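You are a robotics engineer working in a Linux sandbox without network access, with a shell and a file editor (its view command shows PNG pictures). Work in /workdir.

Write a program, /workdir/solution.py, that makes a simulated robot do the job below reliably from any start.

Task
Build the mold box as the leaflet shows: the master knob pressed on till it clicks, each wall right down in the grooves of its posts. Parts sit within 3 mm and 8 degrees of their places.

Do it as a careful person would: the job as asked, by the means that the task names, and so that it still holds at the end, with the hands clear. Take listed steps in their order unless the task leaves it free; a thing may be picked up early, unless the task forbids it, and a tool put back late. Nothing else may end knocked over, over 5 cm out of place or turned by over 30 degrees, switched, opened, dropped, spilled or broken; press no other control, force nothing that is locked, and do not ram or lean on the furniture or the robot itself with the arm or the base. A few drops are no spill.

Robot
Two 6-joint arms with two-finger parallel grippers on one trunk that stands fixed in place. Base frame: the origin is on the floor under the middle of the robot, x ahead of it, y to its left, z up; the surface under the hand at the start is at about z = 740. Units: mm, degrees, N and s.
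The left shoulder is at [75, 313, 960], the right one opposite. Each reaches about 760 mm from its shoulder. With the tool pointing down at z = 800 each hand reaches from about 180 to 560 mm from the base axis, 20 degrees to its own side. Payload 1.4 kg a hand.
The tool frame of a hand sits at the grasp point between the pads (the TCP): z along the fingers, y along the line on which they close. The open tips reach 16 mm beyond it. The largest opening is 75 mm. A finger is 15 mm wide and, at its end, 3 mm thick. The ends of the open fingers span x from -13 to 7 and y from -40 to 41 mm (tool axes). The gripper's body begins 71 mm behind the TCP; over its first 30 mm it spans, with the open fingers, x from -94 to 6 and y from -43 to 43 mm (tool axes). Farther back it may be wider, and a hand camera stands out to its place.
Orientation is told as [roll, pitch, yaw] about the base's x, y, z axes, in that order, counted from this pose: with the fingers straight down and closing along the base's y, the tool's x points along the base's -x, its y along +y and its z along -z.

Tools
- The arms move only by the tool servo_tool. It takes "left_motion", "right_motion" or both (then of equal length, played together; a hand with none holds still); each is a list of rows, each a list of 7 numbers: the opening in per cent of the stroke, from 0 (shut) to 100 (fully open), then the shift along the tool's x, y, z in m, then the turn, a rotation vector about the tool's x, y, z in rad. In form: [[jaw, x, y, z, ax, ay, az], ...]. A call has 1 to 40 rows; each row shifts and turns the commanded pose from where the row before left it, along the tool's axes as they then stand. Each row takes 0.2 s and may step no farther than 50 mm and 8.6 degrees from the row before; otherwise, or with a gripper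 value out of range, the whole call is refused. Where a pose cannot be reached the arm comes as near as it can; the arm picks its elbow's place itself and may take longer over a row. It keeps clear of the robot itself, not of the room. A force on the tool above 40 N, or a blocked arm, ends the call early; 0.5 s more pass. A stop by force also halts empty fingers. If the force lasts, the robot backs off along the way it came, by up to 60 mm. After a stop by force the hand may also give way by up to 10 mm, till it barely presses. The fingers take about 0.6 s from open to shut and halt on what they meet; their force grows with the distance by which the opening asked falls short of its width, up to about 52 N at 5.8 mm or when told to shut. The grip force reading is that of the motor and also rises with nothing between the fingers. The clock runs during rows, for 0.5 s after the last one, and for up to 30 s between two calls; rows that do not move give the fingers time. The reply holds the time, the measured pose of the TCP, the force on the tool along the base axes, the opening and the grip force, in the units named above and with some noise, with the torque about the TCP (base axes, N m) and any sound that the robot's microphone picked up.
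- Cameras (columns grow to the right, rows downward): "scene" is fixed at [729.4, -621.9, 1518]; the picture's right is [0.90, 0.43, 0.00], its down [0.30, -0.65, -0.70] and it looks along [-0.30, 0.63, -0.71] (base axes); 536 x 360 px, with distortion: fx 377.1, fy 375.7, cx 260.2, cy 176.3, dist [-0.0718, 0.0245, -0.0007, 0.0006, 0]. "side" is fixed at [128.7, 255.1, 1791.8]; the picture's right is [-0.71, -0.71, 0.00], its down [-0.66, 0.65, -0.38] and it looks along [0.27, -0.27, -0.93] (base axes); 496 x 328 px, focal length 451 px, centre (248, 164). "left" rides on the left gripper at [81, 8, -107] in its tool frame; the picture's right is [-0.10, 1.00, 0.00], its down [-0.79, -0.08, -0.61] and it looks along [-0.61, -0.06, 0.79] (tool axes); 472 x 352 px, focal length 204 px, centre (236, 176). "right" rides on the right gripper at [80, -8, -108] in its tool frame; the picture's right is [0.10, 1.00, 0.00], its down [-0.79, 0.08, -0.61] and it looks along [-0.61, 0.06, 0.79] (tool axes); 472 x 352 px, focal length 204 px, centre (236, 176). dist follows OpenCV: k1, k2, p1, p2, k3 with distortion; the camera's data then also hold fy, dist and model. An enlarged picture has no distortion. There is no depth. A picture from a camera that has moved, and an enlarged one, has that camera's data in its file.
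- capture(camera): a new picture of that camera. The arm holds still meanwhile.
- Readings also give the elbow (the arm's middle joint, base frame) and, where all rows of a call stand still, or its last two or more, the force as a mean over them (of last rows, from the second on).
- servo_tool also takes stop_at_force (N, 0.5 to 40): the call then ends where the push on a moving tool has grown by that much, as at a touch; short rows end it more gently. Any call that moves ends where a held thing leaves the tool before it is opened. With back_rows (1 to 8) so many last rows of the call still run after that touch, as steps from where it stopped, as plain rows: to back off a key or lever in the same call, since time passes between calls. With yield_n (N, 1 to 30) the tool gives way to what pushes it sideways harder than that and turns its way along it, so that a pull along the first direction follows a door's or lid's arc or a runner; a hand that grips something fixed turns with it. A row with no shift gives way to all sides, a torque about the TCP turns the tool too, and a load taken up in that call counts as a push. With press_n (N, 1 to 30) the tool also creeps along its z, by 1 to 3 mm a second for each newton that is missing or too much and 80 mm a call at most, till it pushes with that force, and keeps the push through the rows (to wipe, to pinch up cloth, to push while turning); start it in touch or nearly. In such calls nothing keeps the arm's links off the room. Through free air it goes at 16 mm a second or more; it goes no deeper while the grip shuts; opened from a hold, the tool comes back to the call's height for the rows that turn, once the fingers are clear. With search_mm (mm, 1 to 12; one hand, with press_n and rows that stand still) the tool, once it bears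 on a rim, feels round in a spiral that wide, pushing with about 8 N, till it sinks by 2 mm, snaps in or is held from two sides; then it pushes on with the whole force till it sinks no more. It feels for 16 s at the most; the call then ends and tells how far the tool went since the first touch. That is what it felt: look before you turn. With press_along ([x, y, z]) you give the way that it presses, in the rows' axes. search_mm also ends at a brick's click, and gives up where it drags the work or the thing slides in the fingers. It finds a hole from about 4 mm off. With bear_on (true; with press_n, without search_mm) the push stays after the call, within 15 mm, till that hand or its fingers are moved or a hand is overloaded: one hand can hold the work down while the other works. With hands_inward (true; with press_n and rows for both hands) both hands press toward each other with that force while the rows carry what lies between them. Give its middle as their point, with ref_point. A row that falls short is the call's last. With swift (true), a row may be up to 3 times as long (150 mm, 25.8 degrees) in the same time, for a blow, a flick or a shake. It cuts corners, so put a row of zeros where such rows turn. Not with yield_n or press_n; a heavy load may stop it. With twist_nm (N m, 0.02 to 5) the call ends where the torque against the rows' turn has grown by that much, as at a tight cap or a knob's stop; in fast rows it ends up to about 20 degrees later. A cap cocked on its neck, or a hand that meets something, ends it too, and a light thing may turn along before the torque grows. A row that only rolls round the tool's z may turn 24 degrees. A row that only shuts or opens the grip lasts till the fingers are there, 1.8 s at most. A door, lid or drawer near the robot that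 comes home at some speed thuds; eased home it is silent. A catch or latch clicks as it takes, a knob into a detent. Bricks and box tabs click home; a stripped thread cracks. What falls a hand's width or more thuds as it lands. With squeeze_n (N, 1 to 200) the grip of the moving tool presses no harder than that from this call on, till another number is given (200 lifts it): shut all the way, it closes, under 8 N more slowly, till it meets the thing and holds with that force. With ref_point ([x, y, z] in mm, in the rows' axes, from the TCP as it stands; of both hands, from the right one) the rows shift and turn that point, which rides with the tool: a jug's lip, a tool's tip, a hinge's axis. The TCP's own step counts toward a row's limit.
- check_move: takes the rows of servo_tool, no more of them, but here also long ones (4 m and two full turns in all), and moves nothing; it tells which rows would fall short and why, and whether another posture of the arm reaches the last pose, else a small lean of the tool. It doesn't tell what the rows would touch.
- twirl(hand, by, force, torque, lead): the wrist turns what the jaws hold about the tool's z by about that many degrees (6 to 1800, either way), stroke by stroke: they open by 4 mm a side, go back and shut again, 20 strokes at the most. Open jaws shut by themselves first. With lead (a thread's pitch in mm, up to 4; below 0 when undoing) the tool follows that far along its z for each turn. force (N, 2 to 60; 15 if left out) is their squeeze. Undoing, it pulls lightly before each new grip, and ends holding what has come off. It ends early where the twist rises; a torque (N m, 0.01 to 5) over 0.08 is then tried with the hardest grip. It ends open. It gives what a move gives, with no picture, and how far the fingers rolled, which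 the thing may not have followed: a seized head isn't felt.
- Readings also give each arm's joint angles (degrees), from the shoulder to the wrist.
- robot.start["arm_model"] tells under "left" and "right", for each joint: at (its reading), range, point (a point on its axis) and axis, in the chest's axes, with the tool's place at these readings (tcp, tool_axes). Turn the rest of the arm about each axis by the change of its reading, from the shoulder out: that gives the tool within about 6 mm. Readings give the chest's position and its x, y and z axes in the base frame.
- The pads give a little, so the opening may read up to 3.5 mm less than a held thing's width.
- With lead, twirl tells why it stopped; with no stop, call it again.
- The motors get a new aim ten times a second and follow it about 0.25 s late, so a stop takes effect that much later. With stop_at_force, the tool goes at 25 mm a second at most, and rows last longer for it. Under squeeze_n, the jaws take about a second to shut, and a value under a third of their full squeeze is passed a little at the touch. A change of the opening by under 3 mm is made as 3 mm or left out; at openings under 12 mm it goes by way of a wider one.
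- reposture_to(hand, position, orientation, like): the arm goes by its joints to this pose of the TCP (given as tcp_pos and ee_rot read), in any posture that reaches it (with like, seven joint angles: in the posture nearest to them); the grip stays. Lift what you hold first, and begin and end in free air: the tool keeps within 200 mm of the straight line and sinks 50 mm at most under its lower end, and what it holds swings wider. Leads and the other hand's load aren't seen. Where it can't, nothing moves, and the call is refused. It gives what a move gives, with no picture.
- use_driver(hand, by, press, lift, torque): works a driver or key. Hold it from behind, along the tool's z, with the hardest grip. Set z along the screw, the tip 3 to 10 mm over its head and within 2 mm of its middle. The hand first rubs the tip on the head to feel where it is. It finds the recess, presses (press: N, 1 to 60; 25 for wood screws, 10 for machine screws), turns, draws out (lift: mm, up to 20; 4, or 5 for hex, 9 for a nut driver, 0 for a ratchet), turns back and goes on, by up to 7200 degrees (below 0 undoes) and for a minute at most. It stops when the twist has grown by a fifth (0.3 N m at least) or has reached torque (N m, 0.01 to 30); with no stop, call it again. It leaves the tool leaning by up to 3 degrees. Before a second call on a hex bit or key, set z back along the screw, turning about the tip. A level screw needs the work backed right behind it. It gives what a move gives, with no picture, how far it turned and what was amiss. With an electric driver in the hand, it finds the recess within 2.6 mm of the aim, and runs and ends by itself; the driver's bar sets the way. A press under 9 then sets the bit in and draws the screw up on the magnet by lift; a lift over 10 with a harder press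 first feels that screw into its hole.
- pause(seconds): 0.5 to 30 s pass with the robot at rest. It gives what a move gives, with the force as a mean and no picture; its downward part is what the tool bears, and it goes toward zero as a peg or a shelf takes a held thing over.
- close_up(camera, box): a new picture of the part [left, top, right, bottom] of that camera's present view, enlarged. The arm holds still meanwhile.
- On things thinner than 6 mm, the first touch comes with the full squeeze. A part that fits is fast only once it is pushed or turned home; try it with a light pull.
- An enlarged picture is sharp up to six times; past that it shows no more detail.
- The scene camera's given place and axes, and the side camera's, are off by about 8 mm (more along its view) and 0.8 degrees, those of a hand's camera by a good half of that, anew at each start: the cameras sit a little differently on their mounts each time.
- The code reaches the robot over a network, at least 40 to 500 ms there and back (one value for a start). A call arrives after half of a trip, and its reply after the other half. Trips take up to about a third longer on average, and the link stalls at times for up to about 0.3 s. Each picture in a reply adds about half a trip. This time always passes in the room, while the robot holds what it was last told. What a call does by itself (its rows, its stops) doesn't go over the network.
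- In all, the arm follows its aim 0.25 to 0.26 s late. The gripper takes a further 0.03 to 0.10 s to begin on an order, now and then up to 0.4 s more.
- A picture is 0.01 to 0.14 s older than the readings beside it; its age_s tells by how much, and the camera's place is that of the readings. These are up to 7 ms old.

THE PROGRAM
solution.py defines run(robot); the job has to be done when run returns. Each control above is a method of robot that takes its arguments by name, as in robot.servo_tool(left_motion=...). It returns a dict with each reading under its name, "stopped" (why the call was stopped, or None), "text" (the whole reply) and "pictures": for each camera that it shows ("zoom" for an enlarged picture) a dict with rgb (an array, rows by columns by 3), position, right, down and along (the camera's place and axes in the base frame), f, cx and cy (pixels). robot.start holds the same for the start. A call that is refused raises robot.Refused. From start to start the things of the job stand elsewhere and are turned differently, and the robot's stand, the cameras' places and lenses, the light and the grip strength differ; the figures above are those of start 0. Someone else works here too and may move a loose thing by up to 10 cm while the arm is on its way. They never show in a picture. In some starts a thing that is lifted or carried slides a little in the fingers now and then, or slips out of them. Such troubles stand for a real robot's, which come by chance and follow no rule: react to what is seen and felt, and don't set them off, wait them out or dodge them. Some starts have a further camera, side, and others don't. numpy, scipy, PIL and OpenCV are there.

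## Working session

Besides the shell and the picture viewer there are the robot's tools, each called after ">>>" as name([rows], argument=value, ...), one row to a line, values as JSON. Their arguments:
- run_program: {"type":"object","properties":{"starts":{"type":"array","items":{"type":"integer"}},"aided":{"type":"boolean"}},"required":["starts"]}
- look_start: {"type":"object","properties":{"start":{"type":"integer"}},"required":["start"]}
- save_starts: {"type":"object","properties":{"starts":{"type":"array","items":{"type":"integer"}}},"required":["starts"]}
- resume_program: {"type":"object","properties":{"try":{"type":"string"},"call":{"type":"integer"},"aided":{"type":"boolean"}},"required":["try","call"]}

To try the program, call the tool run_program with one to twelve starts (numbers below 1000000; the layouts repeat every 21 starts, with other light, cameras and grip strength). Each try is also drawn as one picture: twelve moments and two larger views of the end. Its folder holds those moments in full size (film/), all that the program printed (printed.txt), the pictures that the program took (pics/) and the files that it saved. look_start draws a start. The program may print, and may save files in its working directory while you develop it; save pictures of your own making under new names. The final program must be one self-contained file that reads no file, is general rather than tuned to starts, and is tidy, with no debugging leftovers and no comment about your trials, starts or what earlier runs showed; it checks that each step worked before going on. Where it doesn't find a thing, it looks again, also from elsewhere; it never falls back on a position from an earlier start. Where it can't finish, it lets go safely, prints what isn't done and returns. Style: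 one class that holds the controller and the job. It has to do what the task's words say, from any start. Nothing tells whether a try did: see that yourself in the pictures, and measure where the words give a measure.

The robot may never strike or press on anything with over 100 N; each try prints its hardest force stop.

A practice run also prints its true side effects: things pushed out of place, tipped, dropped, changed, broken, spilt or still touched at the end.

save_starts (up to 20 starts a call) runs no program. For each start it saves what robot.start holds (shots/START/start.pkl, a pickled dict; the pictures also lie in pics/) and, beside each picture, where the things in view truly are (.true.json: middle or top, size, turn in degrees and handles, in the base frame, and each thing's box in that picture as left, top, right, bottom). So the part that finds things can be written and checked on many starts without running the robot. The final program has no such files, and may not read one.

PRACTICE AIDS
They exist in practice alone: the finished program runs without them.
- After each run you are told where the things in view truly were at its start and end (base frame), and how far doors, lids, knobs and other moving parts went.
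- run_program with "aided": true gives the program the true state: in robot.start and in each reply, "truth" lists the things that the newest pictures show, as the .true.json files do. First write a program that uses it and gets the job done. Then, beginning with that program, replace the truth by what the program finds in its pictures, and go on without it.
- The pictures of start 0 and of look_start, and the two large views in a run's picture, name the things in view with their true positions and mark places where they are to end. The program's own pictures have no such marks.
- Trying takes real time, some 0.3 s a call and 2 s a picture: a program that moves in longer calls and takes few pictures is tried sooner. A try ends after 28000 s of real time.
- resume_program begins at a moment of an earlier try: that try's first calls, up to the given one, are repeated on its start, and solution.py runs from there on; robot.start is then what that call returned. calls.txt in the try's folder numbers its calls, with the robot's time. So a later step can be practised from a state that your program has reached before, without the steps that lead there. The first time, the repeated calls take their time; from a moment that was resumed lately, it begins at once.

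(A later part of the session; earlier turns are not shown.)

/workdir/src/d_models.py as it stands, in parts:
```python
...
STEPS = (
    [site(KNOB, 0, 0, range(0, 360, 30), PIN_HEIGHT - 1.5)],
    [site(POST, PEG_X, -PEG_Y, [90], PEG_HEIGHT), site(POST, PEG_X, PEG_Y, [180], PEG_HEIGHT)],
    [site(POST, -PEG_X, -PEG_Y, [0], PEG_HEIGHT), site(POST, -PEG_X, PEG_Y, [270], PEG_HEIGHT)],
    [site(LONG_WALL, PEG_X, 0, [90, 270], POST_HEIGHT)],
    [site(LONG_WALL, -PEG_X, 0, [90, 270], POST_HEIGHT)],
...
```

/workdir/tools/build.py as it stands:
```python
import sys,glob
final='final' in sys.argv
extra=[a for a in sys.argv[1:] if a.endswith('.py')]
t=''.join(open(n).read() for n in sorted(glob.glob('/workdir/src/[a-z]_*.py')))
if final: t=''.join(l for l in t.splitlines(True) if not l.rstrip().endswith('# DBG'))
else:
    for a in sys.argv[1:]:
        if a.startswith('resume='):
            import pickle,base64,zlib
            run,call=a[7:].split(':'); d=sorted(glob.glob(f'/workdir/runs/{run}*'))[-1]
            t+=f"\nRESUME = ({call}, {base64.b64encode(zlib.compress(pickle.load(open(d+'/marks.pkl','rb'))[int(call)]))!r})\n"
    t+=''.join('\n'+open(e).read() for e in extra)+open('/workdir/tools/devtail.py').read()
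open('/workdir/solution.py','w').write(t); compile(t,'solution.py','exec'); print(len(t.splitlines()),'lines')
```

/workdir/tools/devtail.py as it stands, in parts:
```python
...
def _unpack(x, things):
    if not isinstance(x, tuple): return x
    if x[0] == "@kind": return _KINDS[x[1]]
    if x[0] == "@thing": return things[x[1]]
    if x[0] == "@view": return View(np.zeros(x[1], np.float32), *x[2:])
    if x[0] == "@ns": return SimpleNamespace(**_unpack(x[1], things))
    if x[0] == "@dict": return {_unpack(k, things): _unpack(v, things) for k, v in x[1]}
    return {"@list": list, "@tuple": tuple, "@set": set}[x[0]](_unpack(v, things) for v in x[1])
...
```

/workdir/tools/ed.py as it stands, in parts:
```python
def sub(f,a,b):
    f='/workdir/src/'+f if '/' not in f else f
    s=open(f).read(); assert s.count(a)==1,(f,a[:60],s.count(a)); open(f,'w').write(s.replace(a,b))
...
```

```bash
cd /workdir && cat src/f_see.py src/g_map.py src/h_plan.py
```

```text
    # -- Seeing -------------------------------------------------------------

    def look(self, arm, points=None):
        """A picture from a hand, enlarged about the points if any are given."""
        if points is None:
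            picture = self.robot.capture(camera=arm.name)["pictures"][arm.name]
        else:
            frame = arm.frame._replace(pose=self.tool(arm) @ self.mount(arm))
            size = np.array(frame.tones.shape[1::-1], float)
            pixels = np.clip(project(frame, points), 0, size)
            half = size * np.clip((np.ptp(pixels, axis=0) / size).max(), 1 / 6, 1) / 2
            middle = np.clip((pixels.min(axis=0) + pixels.max(axis=0)) / 2, half, size - half)
            frame_box = [float(edge) for edge in np.r_[middle - half, middle + half]]
            picture = self.robot.close_up(camera=arm.name, box=frame_box)["pictures"]["zoom"]
        return view_of(picture, self.tool(arm) @ self.mount(arm), arm.grey)

    def around(self, kind, pose, margin):
        return apply(pose, list(product(*zip(kind.low - margin, kind.high + margin))))

    def screens(self, arm, view, *without):
        """All that may hide something in a view, but for the things named."""
        shapes = []
        for hand in self.arms:
            tool = view.pose @ inverse(self.mount(arm)) if hand is arm else self.tool(hand)
            shapes.append(placed(hand_shape(self.opening(hand)), tool))
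            if hand.held and hand.held not in without:
                shapes.append(placed(hand.held.kind.shape, tool @ hand.hold))
        return joined(shapes + [placed(kind.shape, pose) for kind, pose in self.obstacles(*without)])

    def sight_fingers(self, arm):
        """Finds how the camera sits on the hand, and what colour it gives the table."""
        picture = self.robot.capture(camera=arm.name)["pictures"][arm.name]["rgb"]
        rows, columns = picture.shape[:2]
        arm.grey = np.median(picture[:rows // 3, columns // 8:-columns // 8], axis=(0, 1))
        hand = kind_of("hand", hand_shape(self.opening(arm)), "dark", (30, 130, 55), -30, probes=())
        view = self.look(arm, self.around(hand, self.tool(arm), 0))
        view = view._replace(pose=arm.frame.pose)
        fits = []
        for depth in (-12, -6, 0, 6, 12):
            pose = pose_of(view.pose[:3, 2] * depth)
            pose = shifted(pose, slide_to_match(view, hand.shape, pose, hand.colour, 40))
            fits.append(fit_shape([view], hand.shape, pose, believed(np.eye(4), 6, 0.3),
                                  spans=(12, 8, 5, 3, 2, 2), colour=hand.colour))
        fit = max(fits, key=merit_of)
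        show("fingers", view, hand.shape, fit)  # DBG
        if fit.support < 0.6:
            return False
        arm.mount = inverse(fit.pose) @ arm.frame.pose
        return True

    def note_plate(self, arm, view, fit):
        """Learns from a sighting of the plate; returns the view from where it truly was taken."""
        angles = backward(arm.root, self.reading(arm))
        noise = 4 * np.linalg.inv(fit.information + believed(fit.pose, 50, 10)[1])
        self.sightings.append(SimpleNamespace(
            arm=self.arms.index(arm), angles=angles, torques=gravity_torques(arm.root, angles),
            plate=inverse(view.pose) @ fit.pose, noise=noise + np.diag(MODEL_SPREAD ** 2)))
        log("plate", arm.name, round(fit.support, 2), fit.count, "miss", difference(fit.pose, self.plate.pose) * [1, 1, 1, 57.3, 57.3, 57.3], "sig", np.sqrt(np.diag(noise)) * [1, 1, 1, 57.3, 57.3, 57.3], level=1)  # DBG
        self.calibrate()
        return view._replace(pose=self.plate.pose @ inverse(fit.pose) @ view.pose)

    def find_plate(self, arm):
        """The first sighting of the plate by a hand."""
        wide = self.look(arm)
        screens = self.screens(arm, wide, self.plate)
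        rests = [upright(UP * PLATE_HEIGHT, yaw) for yaw in range(-90, 90, 15)]
        tint = tint_of(wide, PLATE.colour)
        for _ in range(3):
            score, rough = sweep(wide, tint, PLATE, table_grid(8, 800), rests, screens)
            if score < 0.5:
                break
            blank(wide, tint, self.around(PLATE, rough, 0))
            guesses = [shifted(rest, rough[:3, 3] * [1, 1, 0] + UP * TABLE) for rest in rests]
            fit = best_fit(wide, PLATE, guesses, 30, 6, screens, 10)
            if fit.support > 0.5:
                view = self.look(arm, self.around(PLATE, fit.pose, 25))
                fit = best_fit(view, PLATE, [fit.pose], 10, 4, screens, 6)
                show("first plate", view, PLATE.shape, fit, screens)  # DBG
            if fit.support > 0.7:
                if self.plate is None:
                    self.plate = self.add(PLATE, upright(np.r_[fit.pose[:2, 3], TABLE + PLATE_HEIGHT],
                                                         yaw_of(fit.pose)))
                if abs(wrapped(yaw_of(fit.pose) - yaw_of(self.plate.pose))) > 90:
                    fit = fit._replace(pose=fit.pose @ upright((0, 0, 0), 180))
                self.note_plate(arm, view, fit)
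                return True
        return False

    def sight_plate(self, arm, rough=False):
        """A view of the plate from where it truly was taken, or None."""
        view = self.look(arm, self.around(PLATE, self.plate.pose, 25 if rough else 12))
        screens = self.screens(arm, view, self.plate)
        belief = believed(self.plate.pose, 4, 1)
        fit = fit_shape([view], PLATE.shape, self.plate.pose, belief, screens, (6, 4, 3, 2, 1.5))
        if rough or fit.support < 0.75:
            fit = max(fit, best_fit(view, PLATE, [self.plate.pose], 15, 3, screens, 30), key=merit_of)
        show("plate", view, PLATE.shape, fit, screens)  # DBG
        return self.note_plate(arm, view, fit) if fit.support > 0.65 and fit.count > 40 else None

    def add(self, kind, pose, on=None):
        """Puts a thing on the map; its pose counts from the thing it is on, if any."""
        self.things.append(Thing(kind, pose, on))
        return self.things[-1]

    def forget(self, thing):
        self.things = [other for other in self.things if thing not in (other, other.on)]

    def known(self, kind):
        return [thing for thing in self.things if thing.kind is kind]

    def viewpoint(self, arm, target, yaw, tilt, distance):
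        """A tool pose, within reach or None, whose camera sees the target beside the fingers."""
        axes = tool_axes(yaw, tilt)
        ray = np.array([-0.3, 0, 0.954])
        pose = pose_of(target - axes @ (arm.mount[:3, 3] + distance * ray), axes)
        return pose if leeway(self.angles_for(arm, pose)) > 2 else None

    def lookouts(self, arm):
        """Poses high over the near part of the table."""
        poses = [pose_of((x, y * arm.side, z), tool_axes(-yaw * arm.side, tilt))
                 for x, y, z, yaw, tilt in ((400, 150, 1040, 15, 18), (430, 150, 1050, 15, 40),
                                            (340, 300, 990, 0, 3), (450, 330, 1040, 0, 25),
                                            (370, 60, 980, 35, 5), (400, 400, 1020, -25, 15))]
        return [pose for pose in poses if leeway(self.angles_for(arm, pose)) > 0]

    def learn_arm(self, arm):
        """Calibrates an arm on the plate, from far and from near."""
        for pose in self.lookouts(arm):
            self.travel(arm, pose)
            if self.sight_fingers(arm) and self.find_plate(arm):
                break
        else:
            raise Setback(f"the {arm.name} hand does not see the plate")
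        away = self.plate.pose[:2, 3] - arm.root[:2, 3]
        heading, seen = np.degrees(np.arctan2(away[1], away[0])), 0
        for turn, tilt, distance in ((0, 25, 330), (40, 25, 310), (0, 35, 280), (-40, 25, 310),
                                     (0, 5, 330), (75, 15, 330), (-75, 15, 330)):
            pose = self.viewpoint(arm, self.plate.pose[:3, 3], heading + turn, tilt, distance)
            if pose is not None:
                self.travel(arm, pose)
                seen += self.sight_plate(arm, rough=True) is not None
        if seen < 2:
            raise Setback(f"the {arm.name} arm could not be calibrated")
        for pose in self.lookouts(arm)[1::-1]:
            self.travel(arm, pose)
            if not self.known(LEAFLET):
                self.find_leaflet(arm)
            self.scan(arm)

    # -- Keeping the map ----------------------------------------------------

    def find_leaflet(self, arm):
        wide = self.look(arm)
        screens = self.screens(arm, wide)
        rests = [upright((0, 0, 0), yaw) for yaw in range(-60, 61, 5)]
        score, rough = sweep(wide, tint_of(wide, LEAFLET.colour), LEAFLET, table_grid(12, 1000),
                             rests, screens)
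        if score > 0.7:
            fit = best_fit(wide, LEAFLET, [rough], (30, 30, 3), (0.7, 0.7, 10), screens, 20)
            show("leaflet", wide, LEAFLET.shape, fit, screens)  # DBG
            if fit.support > 0.6 and fit.count > 80:
                self.add(LEAFLET, upright(np.r_[fit.pose[:2, 3], TABLE], yaw_of(fit.pose)))

    def examine(self, arm, kind, guesses, mm, degrees, *without):
        """A close look at a thing on the table; its fit, or None if it is not there."""
        view = self.look(arm, self.around(kind, guesses[0], 10 + mm))
        screens = self.screens(arm, view, *without)
        depth = np.linalg.norm(guesses[0][:3, 3] - view.pose[:3, 3])
        fit = best_fit(view, kind, guesses, (mm, mm, 1 + depth / 150), (0.7, 0.7, degrees), screens,
                       mm * view.f / depth)
        shown = shown_share(view, kind, fit.pose, screens) or 0.0
        show(f"{kind.name} {shown:.2f}", view, kind.shape, fit, screens)  # DBG
        return fit if fit.support > 0.55 and fit.count > 30 and shown > 0.7 else None

    def standing(self, pose):
        return upright(np.r_[pose[:2, 3], TABLE], yaw_of(pose))

    def scan(self, arm):
        """Brings the map up to date with what a hand sees from where it is."""
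        wide = self.look(arm)
        for kind, count in ((HOLDER, 1), (KNOB, 1), (POST, 4)):
            tint = tint_of(wide, kind.colour)
            for thing in self.known(kind):
                pose = self.tool(arm) @ arm.hold if thing is arm.held else self.place_of(thing)
                shown = shown_share(wide, kind, pose, self.screens(arm, wide, thing))
                if shown is not None and shown < 0.25 and not thing.on and thing is not arm.held:
                    log("gone", kind.name, pose[:3, 3], shown)  # DBG
                    self.forget(thing)
                else:
                    blank(wide, tint, self.around(kind, pose, 4))
            for _ in range(count + 2):
                if len(self.known(kind)) == count or not self.find(arm, kind, wide, tint):
                    break

    def find(self, arm, kind, wide, tint):
        """Examines the likeliest spot for a thing and rules it out; False if there is none."""
        yaws = {HOLDER: range(0, 180, 15), POST: range(0, 360, 15), KNOB: range(0, 45, 15)}[kind]
        rests = [upright((0, 0, 0), yaw) for yaw in yaws]
        score, rough = sweep(wide, tint, kind, table_grid(8 if kind is HOLDER else 4, 790),
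                             rests if kind is HOLDER else rests[:1], self.screens(arm, wide))
        if score < 0.35:
            return False
        fit = self.examine(arm, kind, [shifted(rest, rough[:3, 3]) for rest in rests], 12, 10)
        blank(wide, tint, self.around(kind, fit.pose if fit else rough, 2))
        if fit and in_frame(wide, project(wide, self.around(kind, fit.pose, 0))).all():
            log("found", kind.name, fit.pose[:3, 3], yaw_of(fit.pose), round(score, 2), round(fit.support, 2))  # DBG
            thing = self.add(kind, self.standing(fit.pose))
            if kind is HOLDER:
                self.fill_holder(arm, thing)
        return True

    def fill_holder(self, arm, holder):
        """Finds which way round the holder stands, and which walls are in it."""
        view = self.look(arm, self.around(HOLDER, shifted(holder.pose, UP * 20), 25))
        screens = self.screens(arm, view)
        ways = []
        for turn in (0, 180):
            pose = holder.pose @ upright((0, 0, 0), turn)
            pose = fit_shape([view], HOLDER.shape, pose, believed(pose, 4, 1), NOTHING, (6, 4, 2)).pose
            fits = []
            for y, kind in SLOTS:
                guess = pose @ pose_of((0, y, SLOT_FLOOR))
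                fits.append(fit_shape([view], kind.shape, guess, believed(guess, 1, 1),
                                      joined([screens, placed(HOLDER.shape, pose)]), (3, 2)))
                show(f"in holder {turn}", view, kind.shape, fits[-1], screens)  # DBG
            ways.append((sum(map(merit_of, fits)), turn, fits))
        _, turn, fits = max(ways, key=lambda way: way[0])
        log("holder ways", [(round(w[0]), [round(float(f.support), 2) for f in w[2]]) for w in ways])  # DBG
        holder.pose = holder.pose @ upright((0, 0, 0), turn)
        for (y, kind), fit in zip(SLOTS, fits):
            if fit.support > 0.4:
                self.add(kind, pose_of((0, y, SLOT_FLOOR)), holder)

    def all_found(self):
        return all(len(self.known(kind)) >= count for kind, count in
                   ((KNOB, 1), (POST, 4), (LONG_WALL, 2), (SHORT_WALL, 2)))

    def survey(self):
        """Looks from one lookout after another until every part is on the map."""
        for arm in self.arms[::-1]:
            for pose in self.lookouts(arm):
                if self.all_found():
                    return
                self.travel(arm, pose)
                self.scan(arm)

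    # -- Planning -----------------------------------------------------------

    def strain(self, arm, tools):
        """What speaks against each tool pose, and the way down to it; infinite out of reach."""
        free = np.inf
        for height in (0, STAND_OFF + 15):
            raised = tools + pose_of(UP * height) - np.eye(4)
            angles = backward(arm.root, raised) - arm.errors[:6] - arm.errors[6:12] * USUAL_TORQUES
            free = np.minimum(free, leeway(angles))
        camera = tools[:, :3, :3] @ arm.mount[:3, 3]
        steepness = np.degrees(np.arcsin(camera[:, 2] / np.linalg.norm(camera, axis=1)))
        cost = (np.maximum(18 - free, 0) / 10) ** 2 + ((steepness - 35) / 30) ** 2
        return np.where(free > 0.5, cost, np.inf)

    def grasp_costs(self, kind, poses, obstacles, spare):
        """The cost of each grasp by each arm, for each pose of a part, the jaws spare mm wider."""
        grasps = GRASPS[kind]
        tools = (poses[:, None] @ grasps.poses).reshape(-1, 4, 4)
        widths = np.tile(grasps.widths, len(poses))
        costs = np.array([self.strain(arm, tools) for arm in self.arms])
        for width in np.unique(widths):
            rows = np.flatnonzero(np.isfinite(costs).any(axis=0) & (widths == width))
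            room = self.room(tools[rows], min(width + spare, FULL_OPENING), obstacles)
            costs[:, rows] += np.where(room > 1, (np.maximum(8 - room, 0) / 4) ** 2, np.inf)
        return costs.reshape(2, len(poses), -1).transpose(1, 0, 2) + grasps.drawbacks / 2

    def room(self, tools, opening, obstacles):
        """How much room the hand has at each pose and on its way down to it."""
        fingers, body = hand_points(opening)
        room = np.full(len(tools), np.inf)
        for points, margin, heights in ((body, 4, (0,)), (fingers, 0, (0, 20))):
            for height in heights:
                free = room > 0
                raised = tools[free] + pose_of(UP * height) - np.eye(4)
                nearest = self.clearance(points, raised, obstacles, 8 + margin)
                room[free] = np.minimum(room[free], nearest - margin)
        return room

    def stages(self, obstacles):
        """Upright poses on free spots of the table, where a part can be taken anew."""
        x, y = np.meshgrid(np.arange(330, 520, 30), np.arange(-360, 361, 30))
        spots = np.c_[x.ravel(), y.ravel(), np.full(x.size, TABLE)]
        room = np.full(len(spots), 120.0)
        for kind, pose in obstacles:
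            local = apply(inverse(pose), spots)[:, :2]
            outside = np.maximum(np.maximum(kind.low[:2] - local, local - kind.high[:2]), 0)
            room = np.minimum(room, np.linalg.norm(outside, axis=1))
        chosen = [spots[np.argmax(room - 0.15 * np.hypot(spots[:, 0] - 400, spots[:, 1] - y))]
                  for y in (-180, 0, 180)]
        return np.array([upright(spot, yaw) for spot in np.unique(chosen, axis=0)
                         for yaw in range(0, 360, 30)])

    def destinations(self, kind, sites, thing=None):
        """For each site, the poses that a part may go to next and what each grasp costs from there.

        The site's own poses come first, then those on the table.
        """
        obstacles = self.obstacles(thing)
        stages = self.stages(obstacles)
        staged = self.grasp_costs(kind, stages, obstacles, PICK_SPARE)
        for site in sites:
            goals = self.plate.pose @ site.poses
            costs = self.grasp_costs(kind, goals, obstacles, RELEASE_SPARE)
            onward = (staged + costs.min(axis=0)).min(axis=(1, 2)) + REGRASP_COSTS[kind]
            yield (np.concatenate([goals, stages]),
                   np.concatenate([costs, staged + onward[:, None, None]]))

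    def plan(self, step):
        """Matches the loose parts to the empty sites; returns the best move for a site of the step."""
        kind = step[0].kind
        sites = [site for other in STEPS for site in other
                 if site.kind is kind and not self.occupant(site)]
        loose = [thing for thing in self.known(kind) if thing.on is not self.plate]
        if not loose:
            raise Setback(f"no {kind.name} is to be seen")
        picks = np.array([self.grasp_costs(kind, self.place_of(thing)[None], self.obstacles(thing),
                                           PICK_SPARE)[0] for thing in loose])
        onward = np.array([costs.min(axis=0) for _, costs in self.destinations(kind, sites)])
        costs = picks[:, None] + onward
        due = np.array([any(site is other for other in step) for site in sites])
        table = np.minimum(costs.min(axis=(2, 3)), 1e3) * np.where(due, 1.1, 1) - 2e3 * due
        row, column = min(zip(*linear_sum_assignment(table)), key=table.__getitem__)
        arm, grasp = np.unravel_index(costs[row, column].argmin(), picks.shape[1:])
        log("plan", kind.name, costs[row, column].min(), self.arms[arm].name, grasp)  # DBG
        if np.isinf(costs[row, column, arm, grasp]):
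            raise Setback(f"no {kind.name} can be reached")
        return self.arms[arm], loose[row], grasp, sites[column]

    def occupant(self, site):
        for thing in self.known(site.kind):
            if thing.on is self.plate and gap(thing.pose, site.poses[0])[0] < 10:
                return thing
        return None
```

```bash
cd /workdir && cat src/i_hand.py src/j_pick.py src/k_place.py src/z_run.py exp/x4.py; cat tools/lg.sh tools/rp.py tools/replay.py tools/ed.py
```

```text
    # -- Fine moves ---------------------------------------------------------

    def aim_for(self, arm, pose, force=(0, 0, 0), point=(0, 0, 0)):
        """The aim that holds the tool at a true pose while it bears on a point with a force."""
        _, points, axes = forward(arm.root, backward(arm.root, pose))
        torques = np.cross(axes, point - points) @ force / 1000
        angles = self.angles_for(arm, pose) + arm.lead + torques / STIFFNESS
        return forward(arm.root, np.clip(angles, *JOINT_LIMITS))[0]

    def come_down(self, arm, pose, afresh=False):
        """Comes to a true pose with every joint turning the way it will go on downwards.

        Friction then holds each joint back alike every time, and the lead that makes up for
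        it is learnt.
        """
        angles = self.angles_for(arm, pose)
        way = angles - self.angles_for(arm, shifted(pose, UP * 15))
        way[[0, 4, 5]] = 4 * DEAD_BAND[[0, 4, 5]]
        if afresh:
            arm.lead = np.clip(way / 3, -DEAD_BAND, DEAD_BAND)
        above, *rest = [forward(arm.root, np.clip(angles + arm.lead - share * way, *JOINT_LIMITS))[0]
                        for share in (1, 0.7, 0.4, 0.15, 0, 0)]
        self.send(arm, self.line(arm, above) + [above] + rest)
        miss = angles - backward(arm.root, self.reading(arm))
        log("come", difference(self.tool(arm), pose) * [1, 1, 1, 57.3, 57.3, 57.3], np.degrees(arm.lead), level=1)  # DBG
        if gap(self.tool(arm), pose)[0] > 15:
            raise Setback(f"the {arm.name} hand met something")
        arm.lead = arm.lead + (0.6 if afresh else 0.35) * miss

    def settle(self, arm, pose, within, afresh=False):
        for attempt in range(3):
            self.come_down(arm, pose, afresh and attempt == 0)
            miss = difference(self.tool(arm), pose)
            if np.linalg.norm(miss[:3] * [1, 1, 0.4]) < within:
                break

    def rise(self, arm, height):
        """Goes straight up."""
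        start = self.tool(arm)
        angles = self.angles_for(arm, start)
        way = self.angles_for(arm, shifted(start, UP * 10)) - angles
        lead = backward(arm.root, arm.aim) - angles
        arm.lead = np.where(np.abs(way) > 0.002, np.sign(way) * DEAD_BAND, lead)
        steps = [step for step in (2, 6, 12, 20, 35, 50, 70) if step < height] + [height]
        self.send(arm, [self.aim_for(arm, shifted(start, UP * step)) for step in steps])
        log("rise", difference(self.tool(arm), start) * [1, 1, 1, 57.3, 57.3, 57.3], level=1)  # DBG

    # -- Taking a part ------------------------------------------------------

    def assembly(self, base):
        """A thing and all that stands on it: the things, and their joint shape."""
        parts = [thing for thing in self.things
                 if thing.on is base and all(thing is not arm.held for arm in self.arms)]
        shape = joined([base.kind.shape] + [placed(part.kind.shape, part.pose) for part in parts])
        return [base] + parts, shape

    def sight_holder(self, arm, holder, pose):
        things, shape = self.assembly(holder)
        view = self.look(arm, self.around(HOLDER, shifted(pose, UP * 20), 25))
        screens = self.screens(arm, view, *things)
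        belief = believed(pose, (5, 5, 2), (0.5, 0.5, 2))
        start = shifted(pose, slide_to_match(view, HOLDER.shape, pose, HOLDER.colour, 15, screens))
        fit = max((fit_shape([view], shape, guess, belief, screens, (10, 6, 4, 3, 2, 1.5))
                   for guess in (pose, start)), key=merit_of)
        show("holder", view, shape, fit, screens)  # DBG
        return fit if fit.support > 0.55 and fit.count > 60 else None

    def sight_part(self, arm, thing, pose, mm):
        """Where a loose part is, as the hand that is about to take it sees it."""
        kind = thing.kind
        if thing.on:
            fit = self.sight_holder(arm, thing.on, pose @ inverse(thing.pose))
            fit = fit and fit._replace(pose=fit.pose @ thing.pose)
        else:
            turns = {POST: (0, 90, 180, 270), KNOB: (0, 15, -15)}.get(kind, (0,))
            fit = self.examine(arm, kind, [pose @ upright((0, 0, 0), turn) for turn in turns],
                               mm, 8, thing)
        if fit is None:
            self.forget(thing.on or thing)
            raise Setback(f"the {kind.name} is not where it was")
        log("part", kind.name, difference(fit.pose, pose) * [1, 1, 1, 57.3, 57.3, 57.3], round(fit.support, 2))  # DBG
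        return upright(fit.pose[:3, 3], yaw_of(fit.pose))

    def fit_held(self, arm, views, tool, down, screens):
        """Fits the part in a hand, which may have slid down or swung in the fingers."""
        kind, pose = arm.held.kind, tool @ arm.hold
        best = Fit(pose, np.zeros((6, 6)), 0.0, 0)
        for swing, slid in product((0, 7, -7, 14, -14), (0, 3, -3, 6, 9, 12, 15, 18, 22, -7)):
            swung = tool @ pose_of(matrix=rotation([0, np.radians(swing), 0])) @ arm.hold
            for turn in (0, 15, -15) if kind is KNOB else (0,):
                guess = shifted(swung, down * slid) @ upright((0, 0, 0), turn)
                fit = fit_shape(views, kind.shape, guess, believed(guess, 3, 3), screens,
                                (10, 6, 4, 3, 2, 2))
                best = max(best, fit, key=lambda fit: fit.support * (fit.count > 40))
            if best.support > 0.78:
                break
        return best

    def sight_hold(self, arm):
        """Finds how the part lies in the fingers, where it may have slid."""
        kind, tool = arm.held.kind, self.tool(arm)
        down = -tool[2, :3]
        corners = [self.around(kind, tool @ shifted(arm.hold, down * slid), 3) for slid in (0, 12)]
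        view = self.look(arm, np.vstack(corners))._replace(pose=self.mount(arm))
        screens = placed(hand_shape(self.opening(arm)), np.eye(4))
        fit = self.fit_held(arm, [view], np.eye(4), down, screens)
        show("hold", view, kind.shape, fit, screens)  # DBG
        log("hold", difference(fit.pose, arm.hold) * [1, 1, 1, 57.3, 57.3, 57.3], round(fit.support, 2), fit.count)  # DBG
        arm.hold = fit.pose

    def pick(self, arm, thing, grasp):
        kind = thing.kind
        hand, width = GRASPS[kind].poses[grasp], GRASPS[kind].widths[grasp]
        arm.jaw = min(width + PICK_SPARE, FULL_OPENING)
        self.travel(arm, shifted(self.place_of(thing) @ hand, UP * STAND_OFF))
        pose = self.sight_part(arm, thing, self.place_of(thing), 10)
        if kind is POST and gap(pose, thing.pose)[1] > 30:
            thing.pose = self.standing(pose)
            return False
        if kind is KNOB:
            hand = upright((0, 0, 0), yaw_of(thing.pose) - yaw_of(pose)) @ hand
        self.come_down(arm, shifted(pose @ hand, UP * 30), afresh=True)
        self.settle(arm, pose @ hand, 1.5)
        pose = self.sight_part(arm, thing, pose, 3)
        if max(gap(self.tool(arm), pose @ hand)) > 2.0:
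            self.settle(arm, pose @ hand, 1.5)
        self.set_jaw(arm, 0)
        log("grip", self.opening(arm), self.reply[arm.name + "_grasp_force"], difference(self.tool(arm), pose @ hand)[:3])  # DBG
        arm.held, arm.hold, arm.grasp = thing, inverse(self.tool(arm)) @ pose, grasp
        self.rise(arm, STAND_OFF)
        return True

    # -- Setting a part down ------------------------------------------------

    def watch(self, arm, seat, entry):
        """Brings the other hand to where it sees a part's entry from the side."""
        watcher, kind = self.other(arm), arm.held.kind
        target = shifted(seat, UP * entry)
        tool = target @ inverse(arm.hold)
        limbs = [limb for z in (0, 40, -entry) for limb in self.limbs(arm, shifted(tool, UP * z))]
        screens = joined([placed(hand_shape(self.opening(arm)), tool)]
                         + [placed(thing.shape, pose) for thing, pose in self.obstacles() + limbs[1:3]
                            if thing.colour != "green"])
        corners = apply(target, [(x * kind.high[0], 0, z) for x in (-0.8, 0.8) for z in (2, 15)])
        points, options = np.vstack(hand_points(FULL_OPENING)), []
        for yaw, tilt, distance in product(range(-150, 151, 15), (15, 30, 45), (270, 330)):
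            pose = self.viewpoint(watcher, target[:3, 3], yaw, tilt, distance)
            if pose is not None:
                eye = apply(pose, watcher.mount[:3, 3])
                facing = abs((eye - target[:3, 3]) @ tool[:3, 1]) / distance
                room = self.clearance(points, pose[None], self.obstacles() + limbs, 70)[0]
                if room > 35:
                    options.append((facing + room / 200 - distance / 1000
                                    - hidden(corners, eye, screens.solids).mean(), pose))
        log("watch", len(options), max(o[0] for o in options))  # DBG
        self.fly(watcher, max(options, key=lambda option: option[0])[1])

    def sight_site(self, arm, points):
        """A view of the points, with its camera placed by the plate and all that stands on it."""
        things, shape = self.assembly(self.plate)
        view = self.look(arm, points)
        screens = self.screens(arm, view, *things)
        fit = fit_shape([view], shape, self.plate.pose, believed(self.plate.pose, 3, 0.4),
                        screens, (8, 5, 3, 2, 1.5))
        show("site", view, shape, fit, screens)  # DBG
        log("site", arm.name, difference(fit.pose, self.plate.pose) * [1, 1, 1, 57.3, 57.3, 57.3], round(fit.support, 2), fit.count, level=1)  # DBG
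        return view._replace(pose=self.plate.pose @ inverse(fit.pose) @ view.pose)

    def sight_held(self, arm):
        """Where the part in a hand truly is over the plate, as both hands see it."""
        thing = arm.held
        pose = self.tool(arm) @ arm.hold
        points = self.around(thing.kind, shifted(pose, UP * -15), 25)
        views = [self.sight_site(hand, points) for hand in (arm, self.other(arm))]
        tool = views[0].pose @ inverse(self.mount(arm))
        screens = self.screens(arm, views[0], thing)
        fit = self.fit_held(arm, views, tool, -UP, screens)
        for view in views: show("both", view, thing.kind.shape, fit, screens)  # DBG
        log("both", difference(inverse(tool) @ fit.pose, arm.hold) * [1, 1, 1, 57.3, 57.3, 57.3], round(fit.support, 2), fit.count)  # DBG
        if fit.support < 0.62:
            raise Setback(f"the {thing.kind.name} in the hand is not seen well")
        arm.hold = inverse(tool) @ fit.pose
        return fit.pose

    def feel_seat(self, arm, seat):
        """The seat, where the readings of the arm that holds its part would have it."""
        pose = self.sight_held(arm)
        if arm.held.kind is KNOB:
            seat = upright(seat[:3, 3], yaw_of(pose))
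        log("over", difference(inverse(seat) @ pose, np.eye(4)) * [1, 1, 1, 57.3, 57.3, 57.3])  # DBG
        return self.tool(arm) @ arm.hold @ inverse(pose) @ seat

    def line_up(self, arm, seat, height):
        """Brings the held part to a height over its seat; returns the seat as the arm feels it."""
        felt = self.feel_seat(arm, seat)
        for attempt in range(3):
            goal = shifted(felt, UP * height) @ inverse(arm.hold)
            self.come_down(arm, goal, afresh=attempt == 0)
            self.come_down(arm, goal)
            felt = self.feel_seat(arm, seat)
            if max(gap(shifted(felt, UP * height) @ inverse(arm.hold), goal)) < 2:
                break
        self.come_down(arm, shifted(felt, UP * height) @ inverse(arm.hold))
        return felt

    def bear(self, arm, seat, poses, forces=((0, 0, 0),), point=(0, 0, 0)):
        """Takes the held part through poses, or has a point of it push with forces.

        All of these count from the seat, as does the pose in which the part ends.
        """
        self.send(arm, [self.aim_for(arm, seat @ pose @ inverse(arm.hold), seat[:3, :3] @ force,
                                     apply(seat @ pose, point))
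                        for pose in poses for force in np.array(forces, float)])
        log("bear", poses[-1][:3, 3], forces[-1], difference(inverse(seat) @ self.tool(arm) @ arm.hold, np.eye(4)) * [1, 1, 1, 57.3, 57.3, 57.3], self.reply[arm.name + "_contact_force"])  # DBG
        return inverse(seat) @ self.tool(arm) @ arm.hold

    def lower(self, arm, seat, pose, top, bottom):
        """Lets the held part down, in the attitude of pose, from one height to another."""
        heights = np.linspace(top, bottom, int((top - bottom) / 2.5) + 2)[1:]
        return self.bear(arm, seat, [shifted(pose, UP * z) for z in heights])

    def enter(self, arm, seat, entry):
        """Lets the part down onto its rim, and slides it about there till it sinks."""
        now = self.lower(arm, seat, np.eye(4), entry + 5, entry - 4)
        free = np.array([arm.held.kind not in WALLS, 1, 0])
        push, swell = 0.0, np.sin(np.linspace(0, np.pi, 13))[1:, None]
        for attempt in range(12):
            if now[2, 3] < entry - 3.5 or np.hypot(*now[:2, 3]) > 7:
                break
            target = np.array([np.cos(2.4 * attempt), np.sin(2.4 * attempt), 0]) * attempt / 10
            way = (target - now[:3, 3]) * free
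            distance, before = np.linalg.norm(way), now
            now = self.bear(arm, seat, [pose_of(target * free + UP * (entry - 1))],
                            swell * way / distance * push - 2.5 * UP)
            short = (now - before)[:3, 3] @ way / distance < distance + 0.5
            push = max(push + (0.3 if short else -0.15), 1.0)
        return now[2, 3] < entry - 3.5 and np.hypot(*now[:2, 3]) < 7

    def press_home(self, arm, seat):
        """Pushes a part that has entered right down; the knob, till it clicks."""
        level = np.eye(4)
        height = (inverse(seat) @ self.tool(arm) @ arm.hold)[2, 3]
        for top, bottom in ((height, height / 2), (height / 2, 0)):
            now = self.lower(arm, seat, level, top, bottom)
        outward = (seat[:3, 3] - arm.root[:3, 3]) * [1, 1, 0]
        way = seat[:3, :3].T @ (0.4 * outward / np.linalg.norm(outward) - UP)
        self.snapped, force = False, 0.0
        for target in range(12, 37, 3) if arm.held.kind is KNOB else (6,):
            now = self.bear(arm, seat, [level], np.linspace(force, target, 5)[1:, None] * way)
            force = target
            if self.snapped:
                break
        self.bear(arm, seat, [level], np.linspace(force, 0, 7)[1:, None] * way)

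    def let_go(self, arm):
        self.send(arm, [self.aim_for(arm, self.tool(arm))] * 2)
        self.set_jaw(arm, GRASPS[arm.held.kind].widths[arm.grasp] + RELEASE_SPARE)
        arm.held = None
        self.rise(arm, STAND_OFF)

    def place(self, arm, site):
        thing = arm.held
        (poses, costs), = self.destinations(thing.kind, [site], thing)
        index = costs[:, self.arms.index(arm), arm.grasp].argmin()
        seat = poses[index]
        if index >= len(site.poses):
            goal = seat @ inverse(arm.hold)
            self.travel(arm, shifted(goal, UP * 25))
            self.settle(arm, shifted(goal, UP * 6), 1.5, afresh=True)
            self.send(arm, [self.aim_for(arm, shifted(goal, UP * z)) for z in (3, 0, -2, -4)])
            thing.pose, thing.on = seat, None
        else:
            if thing.kind is KNOB:
                seat = seat @ upright((0, 0, 0), yaw_of(GRASPS[KNOB].poses[arm.grasp] @ arm.hold))
            self.travel(arm, shifted(seat @ inverse(arm.hold), UP * (site.entry + 25)))
            self.watch(arm, seat, site.entry)
            for attempt in range(4):
                felt = self.line_up(arm, seat, site.entry + 5)
                if self.enter(arm, felt, site.entry):
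                    break
                log("blocked", difference(inverse(seat) @ self.sight_held(arm), np.eye(4)) * [1, 1, 1, 57.3, 57.3, 57.3])  # DBG
                self.send(arm, [self.aim_for(arm, self.tool(arm))] * 2)
                self.rise(arm, 20)
            else:
                raise Setback(f"the {thing.kind.name} does not go in")
            self.press_home(arm, felt)
            log("seated", difference(inverse(seat) @ self.sight_held(arm), np.eye(4)) * [1, 1, 1, 57.3, 57.3, 57.3])  # DBG
            thing.pose, thing.on = inverse(self.plate.pose) @ seat, self.plate
        self.let_go(arm)

    # -- The job ------------------------------------------------------------

    def recover(self):
        """Brings both hands into free air, and the map up to date."""
        for arm in self.arms:
            if arm.held and self.opening(arm) < GRASPS[arm.held.kind].widths[arm.grasp] - 2.5:
                self.forget(arm.held)
                arm.held = None
            if self.tool(arm)[2, 3] < TABLE + 130:
                self.rise(arm, STAND_OFF)
        self.survey()

    def advance(self, step):
        for arm in self.arms:
            if arm.held:
                return self.place(arm, arm.site)
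        arm, thing, grasp, arm.site = self.plan(step)
        self.pick(arm, thing, grasp)

    def build(self):
        if self.plate is None:
            for arm in self.arms:
                self.learn_arm(arm)
            self.survey()
        setbacks = 0
        for step in STEPS:
            while not all(self.occupant(site) for site in step):
                checkpoint(self)  # DBG
                try:
                    self.advance(step)
                except Setback as setback:
                    log("SETBACK", setback)  # DBG
                    setbacks += 1
                    if setbacks > 4:
                        raise
                    self.recover()


def run(robot):
    MoldBox(robot).build()
def _build(self):
    arm=[a for a in self.arms if a.held][0]; site=arm.site; thing=arm.held; rng=np.random.default_rng(1)
    (poses, costs), = self.destinations(thing.kind, [site], thing)
    seat = poses[costs[:, self.arms.index(arm), arm.grasp].argmin()]
    if thing.kind is KNOB: seat = seat @ upright((0, 0, 0), yaw_of(GRASPS[KNOB].poses[arm.grasp] @ arm.hold))
    self.travel(arm, shifted(seat @ inverse(arm.hold), UP * (site.entry + 25)))
    self.watch(arm, seat, site.entry)
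    for k in range(10):
        if k%5==0: felt = self.line_up(arm, seat, site.entry + 5); lead=arm.lead.copy()
        else:
            arm.lead=lead.copy(); self.come_down(arm, shifted(felt, UP * (site.entry+5)) @ inverse(arm.hold)); self.come_down(arm, shifted(felt, UP * (site.entry+5)) @ inverse(arm.hold)); lead=arm.lead.copy()
        n=len(_CALLS)
        off=np.r_[rng.normal(0,.7,2),0]*(k%5>1)
        ok=self.enter(arm, shifted(felt,felt[:3,:3]@off), site.entry)
        log('TRIAL',k,off[:2],ok,len(_CALLS)-n)
        self.send(arm, [self.aim_for(arm, self.tool(arm))] * 2)
        self.rise(arm, 25)
MoldBox.build=_build
#!/bin/bash
# lg.sh RUN FROM TO [maxlevel]
f=$(ls -d /workdir/runs/*$1* | tail -1)/log.txt
awk -v a=$2 -v b=$3 -v m=${4:-0} '{ if ($2 ~ /^\[[0-9]+\]$/) {n=substr($2,2,length($2)-2)+0; show=(n>=a && n<=b && $1<=m); if (show) {$1=""; print substr($0,2,260)}} else if (show) print substr($0,1,200) }' $f
# rp.py RUN calls,comma [cols] [scale] : draw fits at these calls (cached replay)
import sys; sys.path.insert(0,'/workdir/tools')
from replay import *
def shown(run):
    f=rundir(run)+'/shown.pkl'
    if not os.path.exists(f):
        g=replay(run)
        pickle.dump([(i,n,(v.tones.astype(np.float16),)+tuple(v)[1:],tuple(sh),tuple(ft),tuple(scr)) for i,n,v,sh,ft,scr in g['_SHOWN']],open(f,'wb'))
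    return [(i,n,View(v[0].astype(np.float32),*v[1:]),Shape(*sh),Fit(*ft),Shape(*scr)) for i,n,v,sh,ft,scr in pickle.load(open(f,'rb'))]
if __name__=='__main__':
    a=sys.argv; want=[int(x) for x in a[2].split(',')]
    sh=[x for x in shown(a[1]) if x[0] in want]
    draw(sh[:16],int(a[3]) if len(a)>3 else 3,float(a[4]) if len(a)>4 else 1.0)
"""replay(run, own=True, upto=None): runs that run's solution (or the current one) on its recorded replies."""
import sys; sys.path.insert(0,'/workdir/tools')
from dev import *
class End(BaseException): pass
class Fake:
    class Refused(Exception): pass
    def __init__(s,start,calls,upto): s.start=start; s.calls=calls[:upto]; s.i=0
    def __getattr__(s,name):
        def call(**kw):
            if s.i>=len(s.calls) or s.calls[s.i][0]!=name: raise End(s.i)
            r=s.calls[s.i][2]; s.i+=1
            if isinstance(r,str): raise s.Refused(r)
            return r
        return call
def rundir(run): return sorted(glob.glob(f'/workdir/runs/*{run}') or glob.glob(f'/workdir/runs/{run}_*'))[-1]
def replay(run,own=True,upto=None,patch=None):
    d=rundir(run); start,calls=pickle.load(open(d+'/calls.pkl','rb'))
    g={}; f=d+'/solution.py' if own else '/workdir/solution.py'; exec(compile(open(f).read(),f,'exec'),g); g['REPLAY']=True
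    init=g['MoldBox'].__init__
    def keep(self,robot): g['job']=self; init(self,robot)
    g['MoldBox'].__init__=keep
    if patch: patch(g)
    try: g['run'](Fake(start,calls,upto))
    except End as e: print('replay ended at call',e,'of',len(calls))
    return g
def draw(shown,cols=4,s=1.0,plain=False):
    sheet([cv2.resize(rgb_of(v),None,fx=s,fy=s,interpolation=cv2.INTER_CUBIC) if plain else overlay(v,placed(sh,f.pose),scr,s=s) for i,n,v,sh,f,scr in shown],cols,labels=[f'{i} {n} {f.support:.2f} {f.count}' for i,n,v,sh,f,scr in shown])
if __name__=='__main__':
    # replay.py RUN FIRST LAST [name filter] [cols] [scale]
    a=sys.argv; g=replay(a[1],upto=int(a[3])+1)
    sh=[x for x in g['_SHOWN'] if int(a[2])<=x[0]<=int(a[3]) and (len(a)<5 or any(k in x[1] for k in a[4].split(',')))]
    print(len(sh),'fits'); draw(sh[-16:],int(a[5]) if len(a)>5 else 4,float(a[6]) if len(a)>6 else 1.0)
def sub(f,a,b):
    f='/workdir/src/'+f if '/' not in f else f
    s=open(f).read(); assert s.count(a)==1,(f,a[:60],s.count(a)); open(f,'w').write(s.replace(a,b))
def cut(f,a,b,new):
    """replace from a up to (not including) b (or the end)"""
    f='/workdir/src/'+f if '/' not in f else f
    s=open(f).read(); assert s.count(a)==1,(f,a,s.count(a)); i=s.index(a); j=len(s) if b is None else s.index(b,i+1); open(f,'w').write(s[:i]+new+s[j:])
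```

```bash
cd /workdir && python3 - <<'E'
import sys; sys.path.insert(0,'tools')
from ed import *
sub('/workdir/tools/devtail.py','''    if x[0] == "@ns":''','''    if x[0] == "@Site":
        kind, poses, _ = (_unpack(v, things) for v in x[1])
        return [s for step in STEPS for s in step if s.kind is kind and np.allclose(s.poses[0], poses[0])][0]
    if x[0] == "@ns":''')
E
python3 tools/build.py exp/x4.py resume=022:66
```

```text
1640 lines
```

>>> resume_program(try="022_start0", call=66)

```text
start 0: the program ran to its end; ended at 415 s after 114 calls; force stops 0; side effects: mb master is still touched; picture: runs/024_start0/film.png
truly, at the start (base frame, mm): corner post middle [370.0, -3.0, 765.0], turned 109.0 degrees; corner post middle [462.0, -73.0, 765.0], turned -79.0 degrees; corner post middle [415.0, -132.0, 765.0], turned 91.0 degrees; corner post middle [613.0, -291.0, 765.0], turned 82.0 degrees; long mold wall middle [367.0, 267.0, 769.0], turned -72.0 degrees; short mold wall middle [409.0, 281.0, 769.0], turned -72.0 degrees; long mold wall middle [451.0, 294.0, 769.0], turned -72.0 degrees; short mold wall middle [493.0, 307.0, 769.0], turned -72.0 degrees; master knob middle [618.0, -132.0, 755.0], turned 66.0 degrees; wall holder middle [430.0, 287.0, 748.0], turned -72.0 degrees
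truly, at the end (base frame, mm): corner post middle [370.0, -3.0, 765.0], turned 109.0 degrees; corner post middle [462.0, -73.0, 765.0], turned -79.0 degrees; corner post middle [415.0, -132.0, 765.0], turned 91.0 degrees; corner post middle [613.0, -291.0, 765.0], turned 82.0 degrees; long mold wall middle [367.0, 267.0, 769.0], turned -72.0 degrees; short mold wall middle [409.0, 281.0, 769.0], turned -72.0 degrees; long mold wall middle [451.0, 294.0, 769.0], turned -72.0 degrees; short mold wall middle [493.0, 307.0, 769.0], turned -72.0 degrees; master knob middle [518.0, 50.0, 792.0], turned 90.0 degrees; wall holder middle [430.0, 287.0, 748.0], turned -72.0 degrees; leaflet middle [778.0, 65.0, 873.0], turned -94.0 degrees
```

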